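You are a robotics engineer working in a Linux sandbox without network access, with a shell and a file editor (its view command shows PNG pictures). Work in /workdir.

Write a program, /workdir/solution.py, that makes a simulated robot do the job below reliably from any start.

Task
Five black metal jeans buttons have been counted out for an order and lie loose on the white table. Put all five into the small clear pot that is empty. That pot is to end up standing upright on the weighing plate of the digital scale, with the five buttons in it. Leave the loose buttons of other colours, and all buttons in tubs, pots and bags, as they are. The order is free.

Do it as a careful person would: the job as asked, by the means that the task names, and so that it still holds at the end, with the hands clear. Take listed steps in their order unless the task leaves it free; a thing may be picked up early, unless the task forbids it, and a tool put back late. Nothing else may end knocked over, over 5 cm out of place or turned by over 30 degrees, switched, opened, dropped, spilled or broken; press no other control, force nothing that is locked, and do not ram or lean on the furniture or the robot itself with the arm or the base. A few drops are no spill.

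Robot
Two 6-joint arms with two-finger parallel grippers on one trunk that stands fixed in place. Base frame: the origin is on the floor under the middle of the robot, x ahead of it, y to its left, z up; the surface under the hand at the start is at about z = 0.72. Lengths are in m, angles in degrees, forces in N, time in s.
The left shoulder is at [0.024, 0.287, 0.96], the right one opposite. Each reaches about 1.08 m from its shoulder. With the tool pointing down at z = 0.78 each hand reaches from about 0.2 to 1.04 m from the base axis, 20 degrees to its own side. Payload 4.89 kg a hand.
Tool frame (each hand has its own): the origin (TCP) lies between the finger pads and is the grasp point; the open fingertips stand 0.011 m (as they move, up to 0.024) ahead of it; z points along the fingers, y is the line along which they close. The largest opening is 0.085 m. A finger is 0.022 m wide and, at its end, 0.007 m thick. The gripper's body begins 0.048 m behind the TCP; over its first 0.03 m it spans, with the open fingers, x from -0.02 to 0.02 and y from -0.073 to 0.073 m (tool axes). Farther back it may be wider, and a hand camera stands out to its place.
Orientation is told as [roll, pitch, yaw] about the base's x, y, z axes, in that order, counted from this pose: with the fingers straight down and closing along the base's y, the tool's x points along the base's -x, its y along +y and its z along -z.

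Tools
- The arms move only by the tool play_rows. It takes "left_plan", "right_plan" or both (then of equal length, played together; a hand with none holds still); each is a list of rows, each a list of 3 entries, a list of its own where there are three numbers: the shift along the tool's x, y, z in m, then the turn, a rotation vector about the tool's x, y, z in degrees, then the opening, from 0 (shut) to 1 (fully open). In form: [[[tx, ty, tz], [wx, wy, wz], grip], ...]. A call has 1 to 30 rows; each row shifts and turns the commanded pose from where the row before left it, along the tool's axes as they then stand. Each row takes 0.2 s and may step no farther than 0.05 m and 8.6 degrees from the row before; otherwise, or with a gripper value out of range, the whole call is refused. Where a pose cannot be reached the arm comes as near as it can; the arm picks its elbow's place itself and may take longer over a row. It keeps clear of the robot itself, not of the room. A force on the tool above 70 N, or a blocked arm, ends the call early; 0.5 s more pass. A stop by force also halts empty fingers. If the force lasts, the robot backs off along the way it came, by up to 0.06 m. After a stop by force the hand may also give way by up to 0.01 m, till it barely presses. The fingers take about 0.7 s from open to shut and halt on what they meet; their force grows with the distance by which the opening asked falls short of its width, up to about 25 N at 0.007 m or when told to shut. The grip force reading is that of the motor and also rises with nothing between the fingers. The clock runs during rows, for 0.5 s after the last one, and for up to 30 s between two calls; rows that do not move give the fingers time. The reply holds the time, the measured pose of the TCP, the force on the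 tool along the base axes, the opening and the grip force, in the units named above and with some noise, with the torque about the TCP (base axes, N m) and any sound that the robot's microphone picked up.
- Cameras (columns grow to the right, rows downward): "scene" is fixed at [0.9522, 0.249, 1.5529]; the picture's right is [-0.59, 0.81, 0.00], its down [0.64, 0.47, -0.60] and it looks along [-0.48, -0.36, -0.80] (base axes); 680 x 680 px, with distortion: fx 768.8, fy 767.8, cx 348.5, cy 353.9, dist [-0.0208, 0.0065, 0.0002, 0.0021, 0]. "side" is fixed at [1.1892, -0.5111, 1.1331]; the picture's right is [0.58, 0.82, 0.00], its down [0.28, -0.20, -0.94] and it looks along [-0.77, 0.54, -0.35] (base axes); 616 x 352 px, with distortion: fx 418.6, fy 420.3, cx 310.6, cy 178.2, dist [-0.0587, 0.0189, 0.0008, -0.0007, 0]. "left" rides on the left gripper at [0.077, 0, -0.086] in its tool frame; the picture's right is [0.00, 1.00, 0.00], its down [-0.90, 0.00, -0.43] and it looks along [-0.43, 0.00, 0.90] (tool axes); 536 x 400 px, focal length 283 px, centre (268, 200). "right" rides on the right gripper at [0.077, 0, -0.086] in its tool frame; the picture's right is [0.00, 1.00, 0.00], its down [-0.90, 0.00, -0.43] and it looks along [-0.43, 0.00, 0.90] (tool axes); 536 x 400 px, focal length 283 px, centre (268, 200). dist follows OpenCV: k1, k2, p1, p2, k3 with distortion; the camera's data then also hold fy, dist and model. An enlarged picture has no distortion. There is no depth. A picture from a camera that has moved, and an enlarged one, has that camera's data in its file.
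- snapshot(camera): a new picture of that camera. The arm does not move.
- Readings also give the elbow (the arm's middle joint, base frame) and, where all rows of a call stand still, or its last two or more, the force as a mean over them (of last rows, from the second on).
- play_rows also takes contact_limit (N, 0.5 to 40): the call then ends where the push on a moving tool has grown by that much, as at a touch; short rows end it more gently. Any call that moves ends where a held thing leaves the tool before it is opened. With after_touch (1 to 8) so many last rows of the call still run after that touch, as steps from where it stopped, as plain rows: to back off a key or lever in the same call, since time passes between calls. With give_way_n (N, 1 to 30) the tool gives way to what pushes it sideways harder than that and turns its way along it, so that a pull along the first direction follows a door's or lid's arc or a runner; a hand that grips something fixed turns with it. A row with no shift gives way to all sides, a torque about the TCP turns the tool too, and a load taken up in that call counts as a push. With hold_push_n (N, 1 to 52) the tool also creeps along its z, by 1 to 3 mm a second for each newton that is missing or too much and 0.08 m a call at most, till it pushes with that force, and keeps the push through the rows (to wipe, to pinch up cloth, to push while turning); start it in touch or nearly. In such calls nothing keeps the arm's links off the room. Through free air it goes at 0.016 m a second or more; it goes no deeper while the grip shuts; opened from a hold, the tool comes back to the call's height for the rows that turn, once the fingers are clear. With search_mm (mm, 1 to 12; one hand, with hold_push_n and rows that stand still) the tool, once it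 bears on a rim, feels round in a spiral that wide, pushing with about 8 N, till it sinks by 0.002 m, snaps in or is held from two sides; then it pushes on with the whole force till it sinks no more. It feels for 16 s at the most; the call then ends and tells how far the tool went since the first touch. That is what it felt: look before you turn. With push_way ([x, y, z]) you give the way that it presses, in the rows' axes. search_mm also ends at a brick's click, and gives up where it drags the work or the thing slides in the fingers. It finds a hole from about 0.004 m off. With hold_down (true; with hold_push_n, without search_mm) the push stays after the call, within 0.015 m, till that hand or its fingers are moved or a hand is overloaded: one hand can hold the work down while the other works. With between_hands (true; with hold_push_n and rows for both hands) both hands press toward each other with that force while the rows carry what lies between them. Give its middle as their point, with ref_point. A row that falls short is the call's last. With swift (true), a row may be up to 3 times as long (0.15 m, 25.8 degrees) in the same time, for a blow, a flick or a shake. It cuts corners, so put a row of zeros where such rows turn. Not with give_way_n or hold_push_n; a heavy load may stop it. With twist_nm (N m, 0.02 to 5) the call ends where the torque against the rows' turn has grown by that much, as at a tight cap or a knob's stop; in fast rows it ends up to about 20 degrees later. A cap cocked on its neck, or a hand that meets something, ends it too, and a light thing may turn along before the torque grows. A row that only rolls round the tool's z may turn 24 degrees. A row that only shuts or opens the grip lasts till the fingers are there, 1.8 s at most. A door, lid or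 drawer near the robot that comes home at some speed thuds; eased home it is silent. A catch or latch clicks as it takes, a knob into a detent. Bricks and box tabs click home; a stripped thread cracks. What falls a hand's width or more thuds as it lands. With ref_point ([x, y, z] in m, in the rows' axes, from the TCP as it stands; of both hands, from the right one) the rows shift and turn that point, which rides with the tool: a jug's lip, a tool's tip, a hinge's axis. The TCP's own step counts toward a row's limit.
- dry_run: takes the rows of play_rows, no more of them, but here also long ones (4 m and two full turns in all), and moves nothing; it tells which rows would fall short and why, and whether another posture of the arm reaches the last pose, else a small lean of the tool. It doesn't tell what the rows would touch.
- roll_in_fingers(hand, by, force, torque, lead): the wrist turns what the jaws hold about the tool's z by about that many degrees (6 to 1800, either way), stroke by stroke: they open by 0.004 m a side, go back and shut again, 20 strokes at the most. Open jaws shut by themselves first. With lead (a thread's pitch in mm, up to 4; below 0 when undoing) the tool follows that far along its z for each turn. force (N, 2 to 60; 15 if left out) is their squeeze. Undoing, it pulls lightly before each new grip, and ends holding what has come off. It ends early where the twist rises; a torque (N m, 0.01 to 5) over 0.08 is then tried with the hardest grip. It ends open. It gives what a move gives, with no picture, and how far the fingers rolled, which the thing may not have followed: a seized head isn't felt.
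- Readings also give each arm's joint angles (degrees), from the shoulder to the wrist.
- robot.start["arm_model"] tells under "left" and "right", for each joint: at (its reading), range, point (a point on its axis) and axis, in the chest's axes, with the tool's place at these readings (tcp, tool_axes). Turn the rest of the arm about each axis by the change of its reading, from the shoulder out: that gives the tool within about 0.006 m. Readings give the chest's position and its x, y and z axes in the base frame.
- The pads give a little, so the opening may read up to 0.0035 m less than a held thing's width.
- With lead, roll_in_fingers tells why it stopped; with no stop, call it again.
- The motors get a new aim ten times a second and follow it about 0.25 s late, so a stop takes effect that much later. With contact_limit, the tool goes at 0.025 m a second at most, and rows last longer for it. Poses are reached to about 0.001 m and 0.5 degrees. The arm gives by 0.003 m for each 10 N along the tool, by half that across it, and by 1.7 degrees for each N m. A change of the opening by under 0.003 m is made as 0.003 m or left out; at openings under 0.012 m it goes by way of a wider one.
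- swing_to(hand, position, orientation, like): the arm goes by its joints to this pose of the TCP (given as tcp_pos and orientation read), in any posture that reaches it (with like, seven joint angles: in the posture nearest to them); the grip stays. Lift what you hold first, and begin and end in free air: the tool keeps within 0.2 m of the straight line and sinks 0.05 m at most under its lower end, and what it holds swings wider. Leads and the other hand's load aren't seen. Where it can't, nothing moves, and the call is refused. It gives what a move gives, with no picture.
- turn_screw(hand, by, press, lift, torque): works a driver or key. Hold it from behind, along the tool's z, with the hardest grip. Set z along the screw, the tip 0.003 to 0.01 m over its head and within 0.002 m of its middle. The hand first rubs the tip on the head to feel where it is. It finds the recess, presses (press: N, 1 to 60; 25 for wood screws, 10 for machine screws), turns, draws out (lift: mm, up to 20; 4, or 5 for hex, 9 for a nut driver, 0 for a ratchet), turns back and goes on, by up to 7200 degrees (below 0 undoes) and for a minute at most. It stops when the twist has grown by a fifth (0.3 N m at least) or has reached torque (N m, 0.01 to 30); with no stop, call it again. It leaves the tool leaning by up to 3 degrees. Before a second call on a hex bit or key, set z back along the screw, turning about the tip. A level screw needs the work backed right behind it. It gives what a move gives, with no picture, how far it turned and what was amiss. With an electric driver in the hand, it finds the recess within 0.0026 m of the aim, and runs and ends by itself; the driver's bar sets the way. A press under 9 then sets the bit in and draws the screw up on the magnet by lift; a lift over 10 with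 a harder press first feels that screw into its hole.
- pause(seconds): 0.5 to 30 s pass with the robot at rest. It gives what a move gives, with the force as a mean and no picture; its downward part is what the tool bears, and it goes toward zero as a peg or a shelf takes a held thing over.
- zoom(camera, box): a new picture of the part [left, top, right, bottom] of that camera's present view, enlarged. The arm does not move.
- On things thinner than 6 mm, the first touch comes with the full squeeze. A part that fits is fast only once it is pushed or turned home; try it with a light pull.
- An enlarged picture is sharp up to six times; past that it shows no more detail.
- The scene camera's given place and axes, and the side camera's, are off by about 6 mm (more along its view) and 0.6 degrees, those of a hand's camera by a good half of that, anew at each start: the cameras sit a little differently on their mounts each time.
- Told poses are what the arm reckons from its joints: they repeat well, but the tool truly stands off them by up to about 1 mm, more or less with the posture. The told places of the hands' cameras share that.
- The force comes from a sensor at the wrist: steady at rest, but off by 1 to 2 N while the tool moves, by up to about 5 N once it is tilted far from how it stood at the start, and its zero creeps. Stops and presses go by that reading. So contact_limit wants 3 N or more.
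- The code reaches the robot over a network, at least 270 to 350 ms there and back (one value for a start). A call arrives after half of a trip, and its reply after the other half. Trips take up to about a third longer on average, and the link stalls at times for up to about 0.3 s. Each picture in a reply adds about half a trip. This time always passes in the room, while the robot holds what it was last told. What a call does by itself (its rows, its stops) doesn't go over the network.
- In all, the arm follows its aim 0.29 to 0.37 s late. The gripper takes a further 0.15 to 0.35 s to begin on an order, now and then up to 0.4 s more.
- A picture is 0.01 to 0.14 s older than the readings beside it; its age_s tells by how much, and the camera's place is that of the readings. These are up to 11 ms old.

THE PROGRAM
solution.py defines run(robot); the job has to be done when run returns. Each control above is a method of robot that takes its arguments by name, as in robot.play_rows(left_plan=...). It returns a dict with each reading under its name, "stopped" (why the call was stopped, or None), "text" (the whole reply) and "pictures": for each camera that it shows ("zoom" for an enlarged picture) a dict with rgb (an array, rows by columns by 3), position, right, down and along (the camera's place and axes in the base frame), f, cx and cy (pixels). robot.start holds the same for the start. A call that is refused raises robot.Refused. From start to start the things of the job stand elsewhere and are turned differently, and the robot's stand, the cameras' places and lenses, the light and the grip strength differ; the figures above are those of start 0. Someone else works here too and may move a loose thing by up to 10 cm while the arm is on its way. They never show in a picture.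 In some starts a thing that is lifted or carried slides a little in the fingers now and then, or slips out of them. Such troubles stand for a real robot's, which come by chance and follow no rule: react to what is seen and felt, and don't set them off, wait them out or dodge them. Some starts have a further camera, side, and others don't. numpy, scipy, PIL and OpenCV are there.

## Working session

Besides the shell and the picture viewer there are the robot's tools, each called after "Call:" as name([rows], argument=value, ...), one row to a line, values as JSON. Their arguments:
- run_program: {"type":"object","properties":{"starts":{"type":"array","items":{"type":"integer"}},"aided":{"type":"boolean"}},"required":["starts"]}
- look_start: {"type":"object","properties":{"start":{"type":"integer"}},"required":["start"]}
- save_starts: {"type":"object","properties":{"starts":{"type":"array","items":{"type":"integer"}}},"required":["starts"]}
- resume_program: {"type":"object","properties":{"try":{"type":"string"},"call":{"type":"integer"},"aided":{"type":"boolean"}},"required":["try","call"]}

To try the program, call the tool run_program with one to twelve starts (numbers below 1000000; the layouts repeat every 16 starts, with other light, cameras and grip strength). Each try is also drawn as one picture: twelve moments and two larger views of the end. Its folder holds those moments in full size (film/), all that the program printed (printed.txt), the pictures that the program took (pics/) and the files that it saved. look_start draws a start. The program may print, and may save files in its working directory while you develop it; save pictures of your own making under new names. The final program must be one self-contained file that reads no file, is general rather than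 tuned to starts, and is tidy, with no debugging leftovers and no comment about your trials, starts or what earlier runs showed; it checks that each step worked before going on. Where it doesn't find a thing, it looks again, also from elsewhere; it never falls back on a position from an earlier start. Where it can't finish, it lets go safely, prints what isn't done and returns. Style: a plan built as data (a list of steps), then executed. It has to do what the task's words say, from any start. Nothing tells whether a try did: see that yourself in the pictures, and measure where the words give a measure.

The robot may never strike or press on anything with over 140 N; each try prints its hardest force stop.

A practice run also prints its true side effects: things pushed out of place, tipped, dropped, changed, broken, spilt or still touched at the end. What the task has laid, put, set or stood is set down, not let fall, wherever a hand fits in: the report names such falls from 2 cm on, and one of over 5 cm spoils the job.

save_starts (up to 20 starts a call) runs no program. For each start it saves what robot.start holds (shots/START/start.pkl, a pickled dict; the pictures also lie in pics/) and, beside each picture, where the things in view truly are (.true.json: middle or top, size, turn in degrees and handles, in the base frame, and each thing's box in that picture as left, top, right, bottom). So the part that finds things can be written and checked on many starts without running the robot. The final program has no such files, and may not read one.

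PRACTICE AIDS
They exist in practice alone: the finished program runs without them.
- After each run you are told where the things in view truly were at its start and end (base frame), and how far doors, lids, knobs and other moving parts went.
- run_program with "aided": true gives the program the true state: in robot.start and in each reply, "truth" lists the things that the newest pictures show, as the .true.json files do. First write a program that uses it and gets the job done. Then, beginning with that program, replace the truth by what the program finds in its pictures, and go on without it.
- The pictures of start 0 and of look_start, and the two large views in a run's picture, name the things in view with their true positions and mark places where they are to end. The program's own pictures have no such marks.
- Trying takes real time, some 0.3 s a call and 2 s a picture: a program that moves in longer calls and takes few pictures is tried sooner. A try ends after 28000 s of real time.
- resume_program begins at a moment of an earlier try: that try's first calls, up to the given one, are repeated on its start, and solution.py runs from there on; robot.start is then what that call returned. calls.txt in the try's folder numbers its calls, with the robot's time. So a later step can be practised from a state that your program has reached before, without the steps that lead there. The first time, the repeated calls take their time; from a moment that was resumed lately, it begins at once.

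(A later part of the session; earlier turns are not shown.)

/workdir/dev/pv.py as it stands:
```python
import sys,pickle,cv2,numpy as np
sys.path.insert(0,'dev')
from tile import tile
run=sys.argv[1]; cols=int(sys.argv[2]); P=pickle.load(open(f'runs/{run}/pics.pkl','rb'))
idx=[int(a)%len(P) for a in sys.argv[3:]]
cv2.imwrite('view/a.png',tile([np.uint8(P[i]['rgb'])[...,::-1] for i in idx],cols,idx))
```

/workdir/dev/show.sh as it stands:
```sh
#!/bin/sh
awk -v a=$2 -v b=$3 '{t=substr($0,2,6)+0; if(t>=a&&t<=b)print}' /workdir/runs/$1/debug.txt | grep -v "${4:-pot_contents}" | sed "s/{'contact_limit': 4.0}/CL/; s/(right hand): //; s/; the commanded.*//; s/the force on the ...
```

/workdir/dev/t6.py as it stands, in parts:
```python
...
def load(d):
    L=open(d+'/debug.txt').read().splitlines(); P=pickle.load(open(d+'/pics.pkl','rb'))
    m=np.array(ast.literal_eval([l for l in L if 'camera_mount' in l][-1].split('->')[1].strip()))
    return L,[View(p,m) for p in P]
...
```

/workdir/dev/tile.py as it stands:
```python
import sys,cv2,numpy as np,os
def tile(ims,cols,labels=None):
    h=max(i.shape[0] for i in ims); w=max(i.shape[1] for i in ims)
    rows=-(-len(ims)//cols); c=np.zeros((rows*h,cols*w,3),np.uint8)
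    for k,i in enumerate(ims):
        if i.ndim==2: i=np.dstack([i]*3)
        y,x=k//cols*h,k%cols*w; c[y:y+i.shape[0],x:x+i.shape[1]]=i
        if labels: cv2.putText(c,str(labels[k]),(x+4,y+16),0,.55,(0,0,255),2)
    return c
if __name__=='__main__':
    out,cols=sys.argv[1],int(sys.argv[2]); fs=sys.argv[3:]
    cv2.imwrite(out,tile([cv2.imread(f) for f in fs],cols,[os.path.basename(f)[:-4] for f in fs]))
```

```bash
cd /workdir && cp dev/core.py solution.py && for s in 16 18 20 23 25 28; do echo == $s; cat runs/016_start$s/printed.txt | cut -c1-150; done
```

```text
== 16
[42] INJECT button P(0.5604 -0.1037 0.0533 23.2 0.1 0.1)
[63] INJECT button P(0.5645 -0.0736 0.0534 3.9 0.1 0.1)
[82] INJECT button P(0.5241 -0.1106 0.0532 3.9 0.1 0.0)
[270] INJECT pot P(0.6462 -0.0620 0.0670 90.8 0.1 -8.0)
[324] INJECT pot P(0.6602 -0.0493 0.0669 87.8 0.6 -19.9)
[377] The job is done.
== 18
[79] INJECT button P(0.5779 -0.0802 0.0534 12.0 -0.1 0.0)
[98] INJECT button P(0.5960 -0.0627 0.0532 12.0 0.0 -0.0)
[116] INJECT button P(0.5586 -0.0859 0.0533 12.0 0.0 -0.0)
[134] put button 2 into the pot: what the hand held has slipped out
[158] pick up button 2: what the hand held has slipped out
[325] INJECT pot P(0.7408 -0.0425 0.0671 91.7 0.3 -7.9)
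[364] find the pot: the pot is not in sight
[406] find the pot: the pot is not in sight
[435] INJECT pot P(0.7349 -0.0446 0.0669 91.9 0.1 -8.1)
[473] find the pot: the pot is not in sight
[514] find the pot: the pot is not in sight
[550] find the pot: the pot is not in sight
[600] find the pot: the pot is not in sight
[645] The job is done.
== 20
[42] INJECT button P(0.6473 -0.0852 0.0533 37.8 -0.1 -0.0)
[62] INJECT button P(0.5463 -0.1323 0.0533 19.6 -0.0 0.1)
[82] INJECT button P(0.5575 -0.0968 0.0533 19.6 -0.0 0.1)
[330] pick up button 5: what the hand held has slipped out
[358] pick up button 5: what the hand held has slipped out
[418] pick up button 5: what the hand held has slipped out
[480] INJECT pot P(0.7380 0.0031 0.0670 91.2 0.1 -7.8)
[509] INJECT pot P(0.7280 0.0030 0.0670 92.1 0.1 -8.0)
[553] The job is done.
== 23
[40] INJECT button P(0.6963 -0.0917 0.0534 3.3 -0.1 -0.0)
[63] INJECT button P(0.6034 -0.1131 0.0533 -31.3 0.1 -0.0)
[84] INJECT button P(0.6291 -0.0374 0.0533 3.2 0.0 -0.0)
[174] make room at button 3: not yet
[226] pick up button 3: what the hand held has slipped out
[251] pick up button 3: what the hand held has slipped out
[275] pick up button 3: what the hand held has slipped out
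[306] put button 3 into the pot: the pot is not where it was seen
[338] pick up button 4: the button is not where it was seen
[380] pick up button 4: what the hand held has slipped out
[408] pick up button 4: what the hand held has slipped out
[439] pick up button 4: what the hand held has slipped out
[482] pick up button 4: what the hand held has slipped out
[504] pick up button 4: what the hand held has slipped out
[526] pick up button 4: what the hand held has slipped out
[547] pick up button 4: what the hand held has slipped out
[568] pick up button 5: what the hand held has slipped out
[680] INJECT pot P(0.7714 0.0605 0.0670 88.9 -0.2 -8.0)
[722] INJECT pot P(0.7987 0.0594 0.0669 86.8 -0.5 -8.0)
[774] The job is done.
== 25
[71] INJECT button P(0.6102 -0.0633 0.0533 -7.5 -0.0 -0.1)
[152] INJECT button P(0.6222 0.0299 0.0532 -59.9 -0.0 0.1)
[182] INJECT button P(0.6469 -0.0637 0.0532 -7.6 -0.0 0.1)
[290] INJECT pot P(0.7725 -0.0499 0.0669 84.5 -0.8 -7.9)
[315] stand the pot on the weighing plate: the pot is not where it was seen
[324] stand the pot on the weighing plate: the pot is not where it was seen
[334] stand the pot on the weighing plate: the pot is not where it was seen
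[344] stand the pot on the weighing plate: the pot is not where it was seen
[353] stand the pot on the weighing plate: the pot is not where it was seen
[362] stand the pot on the weighing plate: the pot is not where it was seen
[368] Not done: stand the pot on the weighing plate
== 28
[66] INJECT button P(0.6757 -0.0531 0.0533 11.9 0.0 -0.0)
[87] INJECT button P(0.6706 -0.0941 0.0533 11.9 0.0 -0.0)
[93] pick up button 2: the button is not where it was seen
[112] INJECT button P(0.6592 -0.0541 0.0533 11.9 0.0 0.1)
[127] pick up button 2: the button is not where it was seen
[297] INJECT pot P(0.7723 -0.0726 0.0670 95.0 0.6 -7.9)
[324] stand the pot on the weighing plate: the pot is not where it was seen
[366] pick up button 5: the button is not where it was seen
[413] find button 5: no loose black button is in sight
[464] find button 5: no loose black button is in sight
[517] find button 5: no loose black button is in sight
[566] find button 5: no loose black button is in sight
[618] find button 5: no loose black button is in sight
[677] find button 5: no loose black button is in sight
[736] find button 5: no loose black button is in sight
[755] INJECT pot P(0.7587 -0.0549 0.0669 90.8 0.1 -7.9)
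[809] The job is done.
```

```bash
cd /workdir && dev/show.sh 016_start20 285 380
```

```text
[ 287.6]   play r 10  to P(0.5694 -0.0649 0.2500 18.8) got P(0.5697 -0.0653 0.2510 18.8 0.0 -0.1) w 0.0853/0.0850/0 F [0.3, -0.2, -0.2] 
[ 287.6] picture 50
[ 291.8]   play r 12  to P(0.5249 -0.0801 0.0567 108.8 2.6 -7.6) got P(0.5249 -0.0808 0.0577 108.9 2.5 -7.4) w 0.0280/0.0280/0 F [0.3, -0.2, -0.4] 
[ 291.8] picture 51
[ 291.8] search_outline [[V51] POT  0.0000 1]  -> [[0.6816 P(0.5669 -0.0666 0.0000 18.8)]]
[ 291.8] is_still_there [V51 POT P(0.5690 -0.0651 0.0000 18.8)]  -> True
[ 291.8] confirm_pot []  -> None
[ 295.4]   play r 10 CL to P(0.5294 -0.0786 0.0230 108.8 2.6 -7.6) got P(0.5292 -0.0790 0.0232 108.8 2.5 -7.4) w 0.0280/0.0280/0 F [0.3, -0.1, -0.2] 
[ 295.4] lower [ P(0.5294 -0.0786 0.0230 108.8 2.6 -7.6) 0]  -> False
[ 297.1]   play r 1  to P(0.5293 -0.0788 0.0231 108.8 2.6 -7.5) got P(0.5292 -0.0790 0.0231 108.8 2.5 -7.4) w 0.0080/0.0080/0 F [0.5, -0.4, 0.0] 
[ 298.7]   play r 1  to P(0.5293 -0.0789 0.0231 108.8 2.5 -7.5) got P(0.5293 -0.0790 0.0234 108.8 2.6 -7.6) w 0.0045/0.0000/27 F [0.5, -0.3, 0.6] 
[ 300.5]   play r 4  to P(0.5293 -0.0789 0.0670 108.8 2.6 -7.5) got P(0.5289 -0.0790 0.0666 108.8 2.5 -7.4) w 0.0045/0.0000/27 F [0.2, 0.1, -1.1] 
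[ 302.0]   play r 2  to P(0.5394 -0.0436 0.0670 108.8 2.6 -7.6) got P(0.5395 -0.0435 0.0664 108.8 2.7 -7.6) w 0.0045/0.0000/27 F [0.2, -0.5, -0.6] 
[ 305.6]   play r 18 CL to P(0.5394 -0.0436 0.0090 108.8 2.6 -7.6) got P(0.5401 -0.0432 0.0232 108.8 2.7 -8.0) w 0.0045/0.0000/27 F [0.1, -0.6, 0.5] stopped in row 13 touch
[ 305.6] lower [ P(0.5394 -0.0436 0.0230 108.8 2.6 -7.6) 0.0140]  -> True
[ 307.4]   play r 1  to P(0.5397 -0.0434 0.0232 108.8 2.6 -7.8) got P(0.5393 -0.0441 0.0230 108.8 2.5 -7.6) w 0.0240/0.0240/0 F [0.5, -0.1, -0.3] 
[ 309.2]   play r 4  to P(0.5328 -0.0460 0.0726 108.8 2.6 -7.7) got P(0.5329 -0.0454 0.0722 108.8 2.5 -7.6) w 0.0240/0.0240/0 F [0.2, 0.0, -1.0] 
[ 310.6]   play r 2  to P(0.5666 0.0061 0.1100 108.8) got P(0.5660 0.0057 0.1103 108.7 -0.1 -0.0) w 0.0240/0.0240/0 F [0.1, -0.3, -0.7] 
[ 310.6] picture 52
[ 310.6] search_outline [[V52] POT  0.0000 2]  -> [[0.7063 P(0.5789 -0.0296 0.0000 18.7)] [0.0801 P(0.6615 -0.0130 0.0000 0.6)]]
[ 310.6] fit_free [V52] [0.7245 P(0.5785 -0.0294 -0.0013 18.7 0.5 0.7)]
[ 310.6] inspect_pot [ [0.579, -0.0301] 108.8009 4]  -> P(0.5789 -0.0296 0.0000 18.7)
[ 310.6] ## make room at button 5: done
[ 314.8]   play r 11  to P(0.6086 -0.1013 0.1200 18.7) got P(0.6087 -0.1011 0.1201 18.9 0.1 0.1) w 0.0240/0.0240/0 F [0.2, 0.3, -0.7] 
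[ 314.8] picture 53
[ 314.8] buttons_in [ V53 ]  -> [[0.5531, -0.1211]]
[ 314.8] best_grip [ V53 [0.5531, -0.1211]]  -> [-46.1919 0.0050]
[ 318.0]   play r 8  to P(0.5566 -0.1247 0.0570 -46.2) got P(0.5574 -0.1245 0.0563 -46.4 -0.1 0.1) w 0.0240/0.0240/0 F [0.0, -0.1, 0.0] 
[ 318.0] picture 54
[ 318.0] search_outline [[V54] POT  0.0000 1]  -> [[0.7105 P(0.5792 -0.0299 0.0000 18.4)]]
[ 318.0] buttons_in [ V54 ]  -> [[0.5544, -0.1227]]
[ 318.0] hover_over_button [ [0.5509, -0.1208]]  -> P(0.5567 -0.1250 0.0035 -46.2)
[ 322.9]   play r 17 CL to P(0.5567 -0.1250 -0.0060 -46.2) got P(0.5570 -0.1246 -0.0014 -46.3 -0.1 0.1) w 0.0240/0.0240/0 F [0.4, -0.1, 0.5] stopped in row 17 touch
[ 322.9] lower [ P(0.5567 -0.1250 0.0035 -46.2) 0.0095]  -> True
[ 324.2]   play r 1  to P(0.5567 -0.1250 0.0034 -46.2) got P(0.5571 -0.1245 0.0036 -46.3 -0.1 0.1) w 0.0240/0.0240/0 F [0.5, -0.3, -0.7] 
[ 325.8]   play r 1  to P(0.5568 -0.1248 0.0035 -46.2 -0.0 0.0) got P(0.5571 -0.1245 0.0039 -45.8 -0.1 0.1) w 0.0085/0.0078/0 F [0.7, 0.2, 0.5] 
[ 328.2]   play r 1  to P(0.5569 -0.1247 0.0036 -46.1 -0.0 0.0) got P(0.5579 -0.1240 0.0063 -45.8 0.1 -0.1) w 0.0055/0.0033/10 F [0.5, 0.2, 6.3] 
[ 329.8]   play r 3  to P(0.5573 -0.1244 0.0533 -46.0 0.0 -0.0) got P(0.5565 -0.1250 0.0505 -45.8 -0.1 0.1) w 0.0045/0.0033/8 F [0.3, -0.4, -0.8] 
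[ 329.8] ## pick up button 5: what the hand held has slipped out
[ 331.0]   play r 1  to P(0.5570 -0.1247 0.0730 -45.9 -0.0 0.0) got P(0.5567 -0.1249 0.0734 -45.8 -0.1 0.1) w 0.0045/0.0033/8 F [0.2, -0.3, -1.1] 
[ 333.6]   play r 8  to P(0.6151 -0.0173 0.1100 18.7) got P(0.6152 -0.0172 0.1093 18.7 -0.1 -0.0) w 0.0240/0.0240/0 F [0.1, -0.4, -0.5] 
[ 333.6] picture 55
[ 333.6] search_outline [[V55] POT  0.0000 2]  -> [[0.7610 P(0.5798 -0.0297 0.0000 18.8)] [0.0863 P(0.5624 0.0583 0.0000 14.0)]]
[ 333.6] fit_free [V55] [0.7621 P(0.5797 -0.0295 -0.0006 19.0 0.2 -0.2)]
[ 333.6] inspect_pot [ [0.5789, -0.0296] 18.7468 4]  -> P(0.5798 -0.0297 0.0000 18.8)
[ 336.1]   play r 4  to P(0.7567 0.0307 0.1500 18.8) got P(0.7569 0.0305 0.1501 18.7 -0.3 0.1) w 0.0853/0.0850/0 F [-0.5, 0.1, -0.2] 
[ 336.1] picture 56
[ 336.1] buttons_in [ V56 ]  -> []
[ 338.8]   play r 4  to P(0.6171 0.0993 0.1500 18.8) got P(0.6172 0.0987 0.1503 18.6 0.0 -0.1) w 0.0853/0.0850/0 F [-0.1, -0.3, -1.0] 
[ 338.8] picture 57
[ 338.8] buttons_in [ V57 ]  -> []
[ 341.6]   play r 4  to P(0.5485 -0.0403 0.1500 18.8) got P(0.5490 -0.0408 0.1502 18.6 0.3 -0.1) w 0.0853/0.0850/0 F [0.3, -0.1, -0.2] 
[ 341.6] picture 58
[ 341.6] buttons_in [ V58 ]  -> [[0.5528, -0.147]]
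[ 341.6] ## find button 5: done
[ 344.7]   play r 3  to P(0.6105 -0.1274 0.1200 18.8) got P(0.6112 -0.1271 0.1197 18.8 0.0 -0.1) w 0.0235/0.0240/0 F [-0.1, 0.6, 0.0] 
[ 344.7] picture 59
[ 344.7] buttons_in [ V59 ]  -> [[0.5541, -0.1471]]
[ 344.7] best_grip [ V59 [0.5541, -0.1471]]  -> [18.8192 0]
[ 346.7]   play r 2  to P(0.5541 -0.1471 0.0570 18.8) got P(0.5545 -0.1477 0.0571 18.8 0.1 -0.2) w 0.0235/0.0240/0 F [0.4, 0.0, -0.5] 
[ 346.7] picture 60
[ 346.7] search_outline [[V60] POT  0.0000 1]  -> [[0.6119 P(0.5782 -0.0304 0.0000 19.3)]]
[ 346.7] buttons_in [ V60 ]  -> [[0.5554, -0.147]]
[ 346.7] hover_over_button [ [0.5528, -0.147]]  -> P(0.5545 -0.1471 0.0010 18.8)
[ 351.7]   play r 17 CL to P(0.5545 -0.1471 -0.0060 18.8) got P(0.5548 -0.1473 -0.0014 18.8 0.0 -0.1) w 0.0235/0.0240/0 F [0.6, -0.3, 0.2] stopped in row 17 touch
[ 351.7] lower [ P(0.5545 -0.1471 0.0010 18.8) 0.0070]  -> True
[ 352.9]   play r 1  to P(0.5545 -0.1471 0.0034 18.8) got P(0.5546 -0.1470 0.0036 18.8 0.0 -0.1) w 0.0235/0.0240/0 F [-0.2, 0.0, -1.0] 
[ 354.7]   play r 1  to P(0.5546 -0.1471 0.0035 18.8 0.0 -0.0) got P(0.5546 -0.1471 0.0041 18.8 -0.3 0.3) w 0.0080/0.0078/2 F [0.2, -0.9, 0.6] 
[ 356.3]   play r 1  to P(0.5546 -0.1471 0.0037 18.8 -0.1 0.1) got P(0.5553 -0.1475 0.0065 18.7 -0.5 0.0) w 0.0053/0.0033/17 F [-0.1, -1.9, 6.0] 
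[ 358.0]   play r 3  to P(0.5549 -0.1473 0.0533 18.8 -0.3 0.1) got P(0.5545 -0.1472 0.0506 18.8 -0.3 0.2) w 0.0045/0.0033/16 F [0.2, -0.5, -0.8] 
[ 358.0] ## pick up button 5: what the hand held has slipped out
[ 359.2]   play r 1  to P(0.5547 -0.1472 0.0730 18.8 -0.3 0.1) got P(0.5541 -0.1474 0.0721 18.8 -0.3 0.2) w 0.0045/0.0033/15 F [0.0, -0.1, -0.7] 
[ 362.0]   play r 4  to P(0.6159 -0.0173 0.1100 18.8) got P(0.6154 -0.0174 0.1103 19.2 0.4 -0.1) w 0.0240/0.0240/0 F [0.0, -0.1, -0.6] 
[ 362.0] picture 61
[ 362.0] search_outline [[V61] POT  0.0000 2]  -> [[0.7543 P(0.5797 -0.0298 0.0000 19.1)] [0.0540 P(0.5597 0.0586 0.0000 17.3)]]
[ 362.0] fit_free [V61] [0.7550 P(0.5796 -0.0298 -0.0001 19.1 0.1 0.1)]
[ 362.0] inspect_pot [ [0.5798, -0.0297] 18.8320 4]  -> P(0.5797 -0.0298 0.0000 19.1)
[ 365.6]   play r 4  to P(0.7564 0.0314 0.1500 19.1) got P(0.7558 0.0319 0.1506 19.2 0.3 0.0) w 0.0853/0.0850/0 F [0.1, -0.1, -0.4] 
[ 365.6] picture 62
[ 365.6] buttons_in [ V62 ]  -> []
[ 368.4]   play r 4  to P(0.6164 0.0993 0.1500 19.1) got P(0.6158 0.0993 0.1500 19.2 -0.0 0.1) w 0.0853/0.0850/0 F [0.1, -0.5, 0.0] 
[ 368.4] picture 63
[ 368.4] buttons_in [ V63 ]  -> []
[ 371.2]   play r 4  to P(0.5485 -0.0407 0.1500 19.1) got P(0.5485 -0.0407 0.1499 19.2 0.1 -0.1) w 0.0853/0.0850/0 F [0.1, -0.3, -0.3] 
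[ 371.2] picture 64
[ 371.2] buttons_in [ V64 ]  -> []
[ 373.8]   play r 4  to P(0.6884 -0.1086 0.1500 19.1) got P(0.6881 -0.1086 0.1502 19.2 0.1 0.1) w 0.0853/0.0850/0 F [-0.3, -0.2, -0.6] 
[ 373.8] picture 65
[ 373.8] buttons_in [ V65 ]  -> [[0.5724, -0.0822]]
[ 373.8] ## find button 5: done
[ 376.6]   play r 4  to P(0.5801 -0.0297 0.2500 19.1) got P(0.5808 -0.0295 0.2500 19.2 -0.1 -0.1) w 0.0853/0.0850/0 F [-0.2, 0.1, -0.5] 
[ 376.6] picture 66
```

```bash
cd /workdir && python dev/pv.py 016_start20 3 53 54 55 59 60 61 && python - <<'E'
import pickle,cv2,numpy as np
P=pickle.load(open('runs/016_start20/pics.pkl','rb'))
ims=[cv2.resize(np.uint8(P[i]['rgb'])[140:260,208:328,::-1],None,fx=4,fy=4,interpolation=cv2.INTER_CUBIC) for i in (54,60)]
cv2.imwrite('view/b.png',np.hstack(ims))
E
```

```text
(no output)
```

View /workdir/view/a.png

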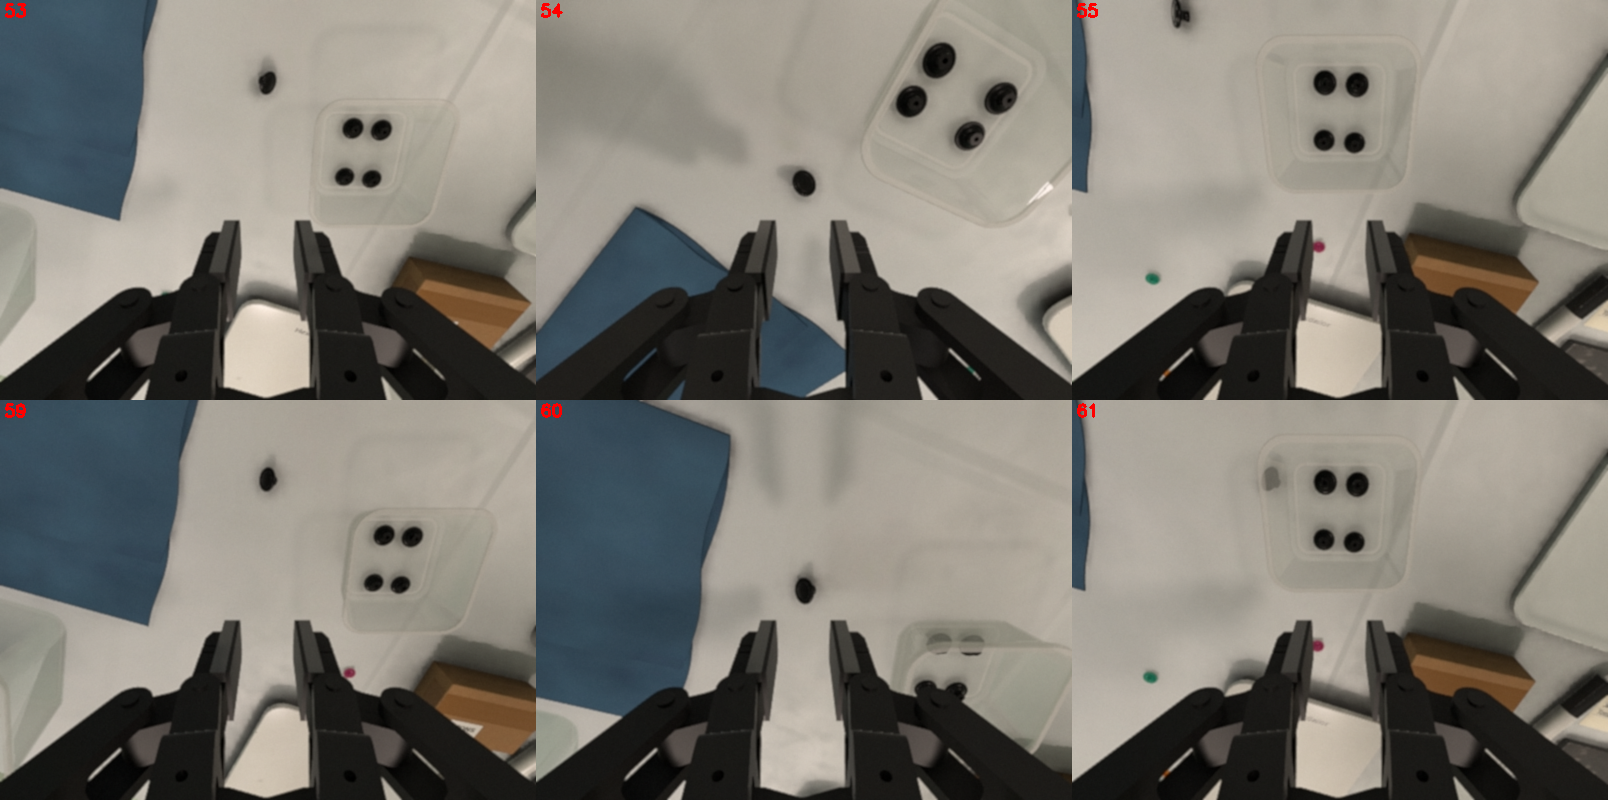

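View /workdir/view/b.png

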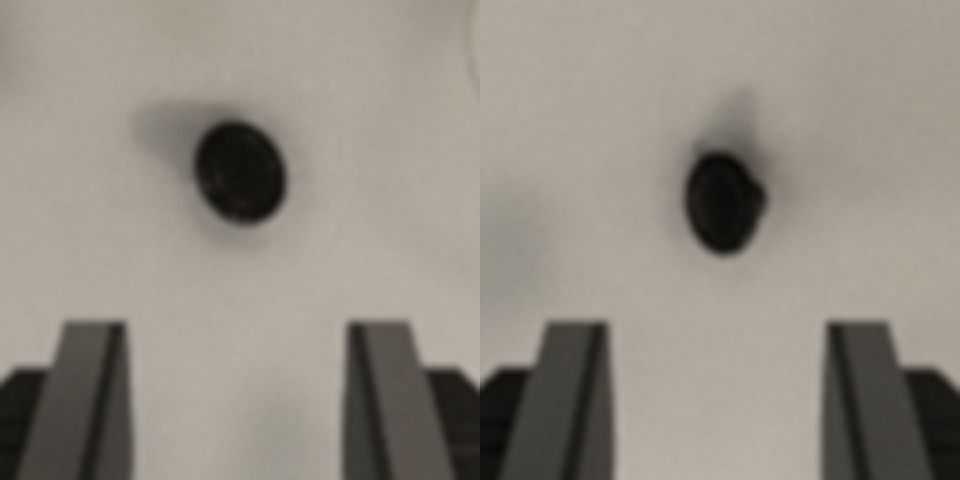

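```bash
cd /workdir && cat runs/015_*/debug.txt runs/016_*/debug.txt | grep -o "w 0.[0-9]*/0.0033/[0-9]*" | awk -F'[ /]' '{k=$2; n[k]++; f[k]=f[k]" "$4} END{for(k in n) print k, n[k], substr(f[k],1,120)}' | sort; echo; cat runs/015_*/debug.txt runs/016_*/debug.txt | grep -o "w -*0.[0-9]*/0.0000/[0-9]*" | awk -F'[ /]' '{k=$2; n[k]++; f[k]=f[k]" "$4} END{for(k in n) print k, n[k], substr(f[k],1,80)}' | sort; grep -h "slipped\|left the" runs/015_*/debug.txt runs/016_*/debug.txt runs/008_*/debug.txt | grep play | cut -c1-300
```

```text
0.0000 1  5
0.0028 2  0 0
0.0039 20  0 0 0 0 0 0 0 8 8 6 6 7 7 10 10 0 10 11 6 6
0.0040 9  0 0 0 13 13 0 0 0 0
0.0041 8  0 0 0 0 0 0 0 0
0.0044 8  6 6 8 7 8 7 6 7
0.0045 6  25 25 8 8 16 15
0.0053 2  25 17
0.0055 18  9 29 30 30 29 30 29 29 29 29 29 29 29 29 10 14 29 37
0.0056 31  41 41 41 41 41 41 15 15 14 13 13 14 14 15 14 14 14 14 14 42 42 42 42 6 6 6 20 20 19 19 20
0.0057 12  20 20 20 20 20 20 9 9 8 20 20 21
0.0059 32  14 14 14 14 41 41 41 41 41 41 12 12 12 12 42 42 42 42 42 19 18 18 18 6 20 19 20 20 20 19 19 20
0.0060 22  9 9 30 29 29 29 29 29 29 29 29 21 21 21 8 10 9 11 8 12 8 21
0.0061 14  37 37 38 38 37 37 37 37 38 38 38 37 37 37
0.0063 5  40 40 40 41 42
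0.0064 7  38 38 37 38 37 37 37
0.0065 15  20 20 21 21 21 20 20 8 19 20 19 20 20 20 20
0.0067 8  14 14 30 30 30 36 36 36
0.0083 4  15 15 15 16
0.0159 2  0 0
0.0160 6  0 30 30 29 29 0
0.0161 1  0
0.0168 4  28 28 28 28
0.0169 7  19 19 19 19 20 19 19

0.0000 22  34 34 34 34 35 36 36 35 25 25 26 25 18 17 18 17 17 17 31 31 31 31
0.0043 22  18 17 17 17 18 17 35 35 35 35 34 35 35 35 35 35 35 35 34 35 34 35
0.0044 41  39 38 38 39 39 40 39 38 39 39 38 39 19 18 19 18 19 19 18 19 19 18 18 18 19 18 1
0.0045 33  40 40 40 40 40 40 40 40 40 40 40 40 27 27 27 27 27 27 27 27 27 28 27 27 28 27 2
0.0088 1  9
0.0159 4  0 0 0 0
0.0160 5  0 0 0 0 0
0.0161 2  0 0
[  95.1]   play r 3  to P(0.6734 0.0383 0.0533 -84.8 0.1 0.0) got P(0.6734 0.0386 0.0530 -84.7 0.2 -0.1) w 0.0041/0.0037 F [-0.2, 0.0, -0.3] stopped in row 3 (right hand): the held thing left the tool; the commanded pose is now the measured one
[ 134.5]   play r 6  to P(0.6163 -0.1034 0.0533 12.0 0.0 0.0) got P(0.6082 -0.0695 0.0538 12.1 0.0 0.0) w 0.0028/0.0033/0 F [-0.3, 0.0, -0.7] stopped in row 5 (right hand): the held thing left the tool; the commanded pose is now the measured one
[ 481.9]   play r 3  to P(0.6509 0.0230 0.0533 6.4 0.2 -0.1) got P(0.6506 0.0229 0.0506 6.4 0.1 0.1) w 0.0000/0.0033/5 F [0.4, 0.3, -1.2] stopped in row 3 (right hand): the held thing left the tool; the commanded pose is now the measured one
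[ 160.9]   play r 8  to P(0.6572 -0.0614 0.0532 16.2 0.0 0.0) got P(0.6575 -0.0607 0.0545 16.1 0.0 0.0) w 0.0000/0.0000 F [0.3, 0.6, 0.3] stopped in row 8 (right hand): the held thing left the tool; the commanded pose is now the measured one
[ 144.1]   play r 11  to P(0.4725 -0.0185 0.0532 7.1 0.0 0.0) got P(0.5199 0.0072 0.0533 28.0 -0.1 -0.0) w 0.0000/0.0000 F [0.1, 0.3, -0.1] stopped in row 9 (right hand): the held thing left the tool; the commanded pose is now the measured one heard: thud
```

```bash
cd /workdir && dev/show.sh 016_start23 215 570 | grep "/0.0033/\|/0.0078/\|##" | cut -c1-200; dev/show.sh 016_start18 120 180 | grep "/0.0033/\|/0.0078/\|##" | cut -c1-200
```

```text
[ 222.5]   play r 1  to P(0.7166 -0.0792 0.0040 3.5 0.1 0.0) got P(0.7168 -0.0793 0.0042 3.5 -0.2 -0.2) w 0.0083/0.0078/1 F [-0.3, 0.1, -0.3] 
[ 223.9]   play r 1  to P(0.7167 -0.0792 0.0041 3.5 -0.0 -0.1) got P(0.7173 -0.0787 0.0066 3.5 0.0 -0.2) w 0.0057/0.0033/9 F [-0.3, 1.3, 3.7] 
[ 225.6]   play r 3  to P(0.7169 -0.0790 0.0654 3.5 -0.0 -0.1) got P(0.7159 -0.0796 0.0630 3.5 -0.2 -0.2) w 0.0039/0.0033/8 F [0.0, 0.0, -1.1] 
[ 225.6] ## pick up button 3: what the hand held has slipped out
[ 226.8]   play r 1  to P(0.7165 -0.0792 0.0730 3.5 -0.1 -0.2) got P(0.7160 -0.0797 0.0727 3.5 -0.2 -0.2) w 0.0039/0.0033/8 F [-0.4, 0.4, -1.4] 
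[ 234.1] ## find button 3: done
[ 246.9]   play r 1  to P(0.7042 -0.0682 0.0041 -31.4 0.0 -0.0) got P(0.7043 -0.0684 0.0047 -31.3) w 0.0081/0.0078/1 F [-0.2, 0.0, 0.5] 
[ 249.2]   play r 1  to P(0.7043 -0.0683 0.0043 -31.4 0.0 -0.0) got P(0.7044 -0.0683 0.0060 -31.3 -0.1 -0.0) w 0.0065/0.0033/8 F [-0.4, -1.6, 3.2] 
[ 250.8]   play r 3  to P(0.7043 -0.0683 0.0533 -31.3 -0.0 -0.0) got P(0.7046 -0.0681 0.0513 -31.3) w 0.0039/0.0033/6 F [-0.4, 1.0, -1.3] 
[ 250.8] ## pick up button 3: what the hand held has slipped out
[ 252.0]   play r 1  to P(0.7044 -0.0682 0.0730 -31.3 -0.0 -0.0) got P(0.7042 -0.0682 0.0728 -31.3) w 0.0039/0.0033/6 F [-0.3, -0.1, -1.2] 
[ 259.9] ## find button 3: done
[ 272.1]   play r 1  to P(0.7141 -0.0279 0.0041 3.2 0.1 0.1) got P(0.7143 -0.0272 0.0065 3.2 0.3 0.3) w 0.0060/0.0078/9 F [-0.5, 1.4, 3.4] 
[ 273.2]   play r 1  to P(0.7141 -0.0276 0.0065 3.2 0.2 0.2) got P(0.7144 -0.0274 0.0066 3.2 0.3 0.3) w 0.0060/0.0033/8 F [-0.2, 0.9, 3.8] 
[ 274.9]   play r 3  to P(0.7142 -0.0275 0.0533 3.2 0.2 0.2) got P(0.7139 -0.0279 0.0503 3.2 0.2 0.3) w 0.0044/0.0033/6 F [-0.3, 0.1, -1.3] 
[ 274.9] ## pick up button 3: what the hand held has slipped out
[ 276.0]   play r 1  to P(0.7141 -0.0277 0.0730 3.2 0.2 0.3) got P(0.7139 -0.0280 0.0737 3.2 0.2 0.3) w 0.0044/0.0033/6 F [-0.1, 0.3, -0.8] 
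[ 285.2] ## find button 3: done
[ 298.1]   play r 1  to P(0.6106 -0.1125 0.0041 3.4 -0.0 -0.2) got P(0.6107 -0.1127 0.0040 3.3 -0.1 -0.4) w 0.0169/0.0078/20 F [0.3, 0.2, -0.9] 
[ 299.3]   play r 1  to P(0.6106 -0.1126 0.0041 3.3 -0.0 -0.3) got P(0.6106 -0.1127 0.0039 3.3 -0.1 -0.4) w 0.0169/0.0033/19 F [0.3, 0.4, -0.9] 
[ 300.9]   play r 3  to P(0.6106 -0.1127 0.0533 3.3 -0.1 -0.3) got P(0.6106 -0.1126 0.0532 3.3 -0.1 -0.4) w 0.0169/0.0033/19 F [0.1, 0.2, -0.7] 
[ 300.9] ## pick up button 3: done
[ 302.7]   play r 4  to P(0.6590 -0.0265 0.0533 3.5) got P(0.6585 -0.0256 0.0532 3.8 0.2 0.1) w 0.0169/0.0033/19 F [0.0, 0.5, -0.3] 
[ 304.6]   play r 1  to P(0.6588 -0.0261 0.0730 3.6 0.1 0.0) got P(0.6591 -0.0264 0.0731 3.8 0.2 0.1) w 0.0169/0.0033/19 F [-0.4, 0.1, -1.4] 
[ 305.8]   play r 1  to P(0.6745 -0.0144 0.1100 3.6) got P(0.6744 -0.0146 0.1101 3.8 0.2 0.0) w 0.0169/0.0033/20 F [-0.4, -0.1, -0.9] 
[ 305.8] ## put button 3 into the pot: the pot is not where it was seen
[ 308.1]   play r 3  to P(0.6679 0.0118 0.0533 5.7) got P(0.6686 0.0121 0.0533 5.4 -0.0 0.2) w 0.0169/0.0033/19 F [-0.3, -0.2, -0.2] 
[ 312.6]   play r 16 CL to P(0.6679 0.0118 -0.0002 5.7) got P(0.6685 0.0114 0.0066 5.4 -0.0 0.2) w 0.0169/0.0033/19 F [0.0, 0.6, 0.2] stopped in row 15 touch
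[ 318.2] ## put button 3 into the pot: done
[ 331.5] ## find button 4: done
[ 337.6] ## pick up button 4: the button is not where it was seen
[ 363.3] ## make room at button 4: done
[ 377.4]   play r 1  to P(0.6234 -0.0319 0.0039 6.0 0.0 -0.0) got P(0.6237 -0.0311 0.0065 6.2 0.2 -0.1) w 0.0060/0.0078/10 F [-0.3, 1.5, 4.4] 
[ 378.6]   play r 1  to P(0.6235 -0.0316 0.0065 6.1 0.1 -0.1) got P(0.6237 -0.0313 0.0066 6.2 0.1 -0.1) w 0.0060/0.0033/10 F [-0.3, 1.1, 4.6] 
[ 380.2]   play r 3  to P(0.6236 -0.0314 0.0533 6.1 0.1 -0.1) got P(0.6227 -0.0321 0.0509 6.2 0.0 -0.1) w 0.0044/0.0033/8 F [0.5, 0.2, -1.3] 
[ 380.2] ## pick up button 4: what the hand held has slipped out
[ 381.5]   play r 1  to P(0.6233 -0.0317 0.0730 6.2 0.1 -0.1) got P(0.6231 -0.0317 0.0733 6.2 0.0 -0.1) w 0.0044/0.0033/7 F [0.0, -0.1, -1.6] 
[ 390.9] ## find button 4: done
[ 404.5]   play r 1  to P(0.6365 -0.0229 0.0040 -34.1 0.0 0.1) got P(0.6365 -0.0226 0.0043 -34.2 0.1 0.1) w 0.0088/0.0078/0 F [0.4, 0.6, 0.1] 
[ 406.7]   play r 1  to P(0.6365 -0.0228 0.0041 -34.1 0.0 0.1) got P(0.6367 -0.0227 0.0062 -34.2 0.1 0.1) w 0.0060/0.0033/9 F [-0.4, 0.3, 4.8] 
[ 408.3]   play r 3  to P(0.6365 -0.0227 0.0533 -34.2 0.1 0.1) got P(0.6365 -0.0227 0.0510 -34.2 0.1 0.1) w 0.0039/0.0033/7 F [-0.3, 0.5, -1.6] 
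[ 408.3] ## pick up button 4: what the hand held has slipped out
[ 409.5]   play r 1  to P(0.6365 -0.0227 0.0730 -34.2 0.1 0.1) got P(0.6365 -0.0227 0.0730 -34.2 0.1 0.1) w 0.0039/0.0033/7 F [0.1, 0.8, -1.2] 
[ 423.0] ## find button 4: done
[ 435.9]   play r 1  to P(0.6981 -0.0569 0.0043 6.0) got P(0.6981 -0.0572 0.0047 6.0 0.1 0.0) w 0.0083/0.0078/2 F [0.7, 0.4, -0.6] 
[ 437.3]   play r 1  to P(0.6981 -0.0570 0.0045 6.0 0.1 0.0) got P(0.6986 -0.0577 0.0061 6.0 -0.1 -0.0) w 0.0060/0.0033/11 F [0.9, -1.1, 4.3] 
[ 438.9]   play r 3  to P(0.6983 -0.0573 0.0533 6.0 -0.0 -0.0) got P(0.6975 -0.0568 0.0510 6.0 0.1 0.0) w 0.0039/0.0033/10 F [0.2, 0.9, -1.1] 
[ 438.9] ## pick up button 4: what the hand held has slipped out
[ 440.1]   play r 1  to P(0.6980 -0.0571 0.0550 6.0) got P(0.6977 -0.0568 0.0549 6.0 0.1 0.0) w 0.0039/0.0033/10 F [0.0, 0.4, -1.1] 
[ 465.1] ## make room at button 4: done
[ 478.7]   play r 1  to P(0.6508 0.0227 0.0041 6.4 0.1 0.0) got P(0.6511 0.0229 0.0046 6.4 0.2 0.0) w 0.0083/0.0078/1 F [0.3, 0.8, 0.0] 
[ 480.3]   play r 1  to P(0.6509 0.0228 0.0043 6.4 0.1 0.0) got P(0.6510 0.0234 0.0066 6.4 0.4 -0.2) w 0.0057/0.0033/9 F [1.1, 1.8, 3.7] 
[ 481.9]   play r 3  to P(0.6509 0.0230 0.0533 6.4 0.2 -0.1) got P(0.6506 0.0229 0.0506 6.4 0.1 0.1) w 0.0000/0.0033/5 F [0.4, 0.3, -1.2] stopped in row 3 the held thing left the tool
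[ 481.9] ## pick up button 4: what the hand held has slipped out
[ 483.1]   play r 1  to P(0.6508 0.0230 0.0730 6.4 0.2 0.0) got P(0.6509 0.0228 0.0734 6.4 -0.0 0.1) w 0.0039/0.0033/0 F [0.3, 0.5, -1.2] 
[ 487.7] ## find button 4: done
[ 500.6]   play r 1  to P(0.6845 -0.0334 0.0041 11.6) got P(0.6850 -0.0325 0.0064 11.6 0.1 -0.1) w 0.0060/0.0078/9 F [0.2, 1.5, 3.0] 
[ 501.9]   play r 1  to P(0.6847 -0.0330 0.0064 11.6 0.0 -0.0) got P(0.6851 -0.0327 0.0064 11.6 0.1 -0.1) w 0.0060/0.0033/8 F [0.4, 0.9, 3.3] 
[ 503.5]   play r 3  to P(0.6849 -0.0329 0.0533 11.6 0.1 -0.0) got P(0.6844 -0.0336 0.0510 11.6 0.0 -0.1) w 0.0044/0.0033/8 F [0.4, 1.0, -1.1] 
[ 503.5] ## pick up button 4: what the hand held has slipped out
[ 504.7]   play r 1  to P(0.6847 -0.0332 0.0730 11.6 0.1 -0.1) got P(0.6844 -0.0337 0.0729 11.6 0.0 -0.1) w 0.0044/0.0033/7 F [1.2, 0.5, -1.2] 
[ 509.6] ## find button 4: done
[ 522.5]   play r 1  to P(0.6804 -0.0330 0.0040 6.8 0.1 0.1) got P(0.6806 -0.0330 0.0046 6.8 0.2 0.2) w 0.0081/0.0078/2 F [0.5, 0.3, 0.1] 
[ 524.2]   play r 1  to P(0.6805 -0.0330 0.0043 6.8 0.1 0.1) got P(0.6813 -0.0334 0.0062 6.8 -0.0 0.2) w 0.0060/0.0033/12 F [1.3, -0.8, 4.3] 
[ 525.8]   play r 3  to P(0.6808 -0.0332 0.0533 6.8 0.1 0.2) got P(0.6802 -0.0330 0.0514 6.8 0.2 0.2) w 0.0039/0.0033/10 F [0.4, -0.1, -1.6] 
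[ 525.8] ## pick up button 4: what the hand held has slipped out
[ 527.0]   play r 1  to P(0.6806 -0.0331 0.0730 6.8 0.1 0.2) got P(0.6798 -0.0331 0.0729 6.8 0.2 0.2) w 0.0039/0.0033/11 F [0.8, 0.0, -1.0] 
[ 531.3] ## find button 4: done
[ 544.6]   play r 1  to P(0.6729 0.0231 0.0043 6.8 0.0 -0.1) got P(0.6728 0.0236 0.0065 6.8 0.1 0.2) w 0.0060/0.0078/9 F [-0.1, 1.8, 2.9] 
[ 545.8]   play r 1  to P(0.6728 0.0233 0.0065 6.8) got P(0.6730 0.0232 0.0066 6.8 -0.0 0.1) w 0.0057/0.0033/8 F [-0.2, 1.2, 3.1] 
[ 547.4]   play r 3  to P(0.6729 0.0233 0.0533 6.8 0.0 0.1) got P(0.6732 0.0227 0.0513 6.8 -0.1 0.1) w 0.0044/0.0033/6 F [0.7, 0.6, -0.6] 
[ 547.4] ## pick up button 4: what the hand held has slipped out
[ 548.6]   play r 1  to P(0.6730 0.0230 0.0730 6.8 -0.0 0.1) got P(0.6733 0.0226 0.0727 6.8 -0.1 0.1) w 0.0044/0.0033/7 F [0.6, 0.6, -0.8] 
[ 553.4] ## find button 4: done
[ 565.7]   play r 1  to P(0.6728 0.0119 0.0040 6.8) got P(0.6733 0.0118 0.0064 6.4 0.0 -0.1) w 0.0065/0.0078/8 F [0.5, -1.0, 2.7] 
[ 566.9]   play r 1  to P(0.6730 0.0118 0.0064 6.7 0.0 -0.0) got P(0.6733 0.0121 0.0065 6.4 0.0 -0.1) w 0.0060/0.0033/8 F [0.4, -0.5, 2.9] 
[ 568.5]   play r 3  to P(0.6732 0.0119 0.0533 6.6 0.0 -0.1) got P(0.6721 0.0120 0.0508 6.4 0.1 0.0) w 0.0039/0.0033/6 F [0.7, -0.4, -1.0] 
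[ 568.5] ## pick up button 5: what the hand held has slipped out
[ 569.7]   play r 1  to P(0.6727 0.0120 0.0730 6.5 0.1 -0.0) got P(0.6725 0.0119 0.0734 6.4 0.1 0.0) w 0.0039/0.0033/6 F [0.3, 0.3, -0.5] 
[ 129.3]   play r 1  to P(0.5728 0.0613 0.0041 12.0 0.1 0.0) got P(0.5726 0.0610 0.0041 12.0 0.3 0.1) w 0.0081/0.0078/0 F [0.1, -0.1, -0.5] 
[ 131.1]   play r 1  to P(0.5727 0.0612 0.0041 12.0 0.2 0.0) got P(0.5730 0.0615 0.0045 12.0 0.2 -0.1) w 0.0056/0.0033/13 F [-0.2, 0.0, 0.8] 
[ 132.7]   play r 3  to P(0.5728 0.0613 0.0533 12.0 0.2 0.0) got P(0.5729 0.0616 0.0530 12.0 0.3 -0.0) w 0.0056/0.0033/13 F [-0.3, -0.2, -0.7] 
[ 132.7] ## pick up button 2: done
[ 134.5]   play r 6  to P(0.6163 -0.1034 0.0533 12.0) got P(0.6082 -0.0695 0.0538 12.1) w 0.0028/0.0033/0 F [-0.3, 0.0, -0.7] stopped in row 5 the held thing left the tool
[ 134.5] ## put button 2 into the pot: what the hand held has slipped out
[ 135.7]   play r 1  to P(0.6082 -0.0695 0.0730 12.1) got P(0.6079 -0.0698 0.0730 12.1) w 0.0028/0.0033/0 F [-0.1, -0.1, -0.9] 
[ 142.8] ## find button 2: done
[ 155.2]   play r 1  to P(0.5872 0.0133 0.0041 11.6 -0.1 -0.1) got P(0.5878 0.0132 0.0046 11.6 -0.2 -0.2) w 0.0081/0.0078/3 F [0.2, -0.2, 1.3] 
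[ 156.7]   play r 1  to P(0.5874 0.0133 0.0043 11.6 -0.1 -0.1) got P(0.5883 0.0124 0.0075 11.6 0.0 -0.1) w 0.0053/0.0033/25 F [1.7, -1.9, 7.1] 
[ 158.3]   play r 3  to P(0.5878 0.0129 0.0533 11.6 -0.1 -0.1) got P(0.5868 0.0131 0.0494 11.6 0.2 0.0) w 0.0045/0.0033/25 F [-0.4, 0.1, -0.8] 
[ 158.3] ## pick up button 2: what the hand held has slipped out
[ 159.4]   play r 1  to P(0.5874 0.0130 0.0550 11.6 0.0 -0.1) got P(0.5870 0.0129 0.0555 11.6 0.2 0.0) w 0.0045/0.0033/25 F [0.3, -0.3, -0.9] 
```

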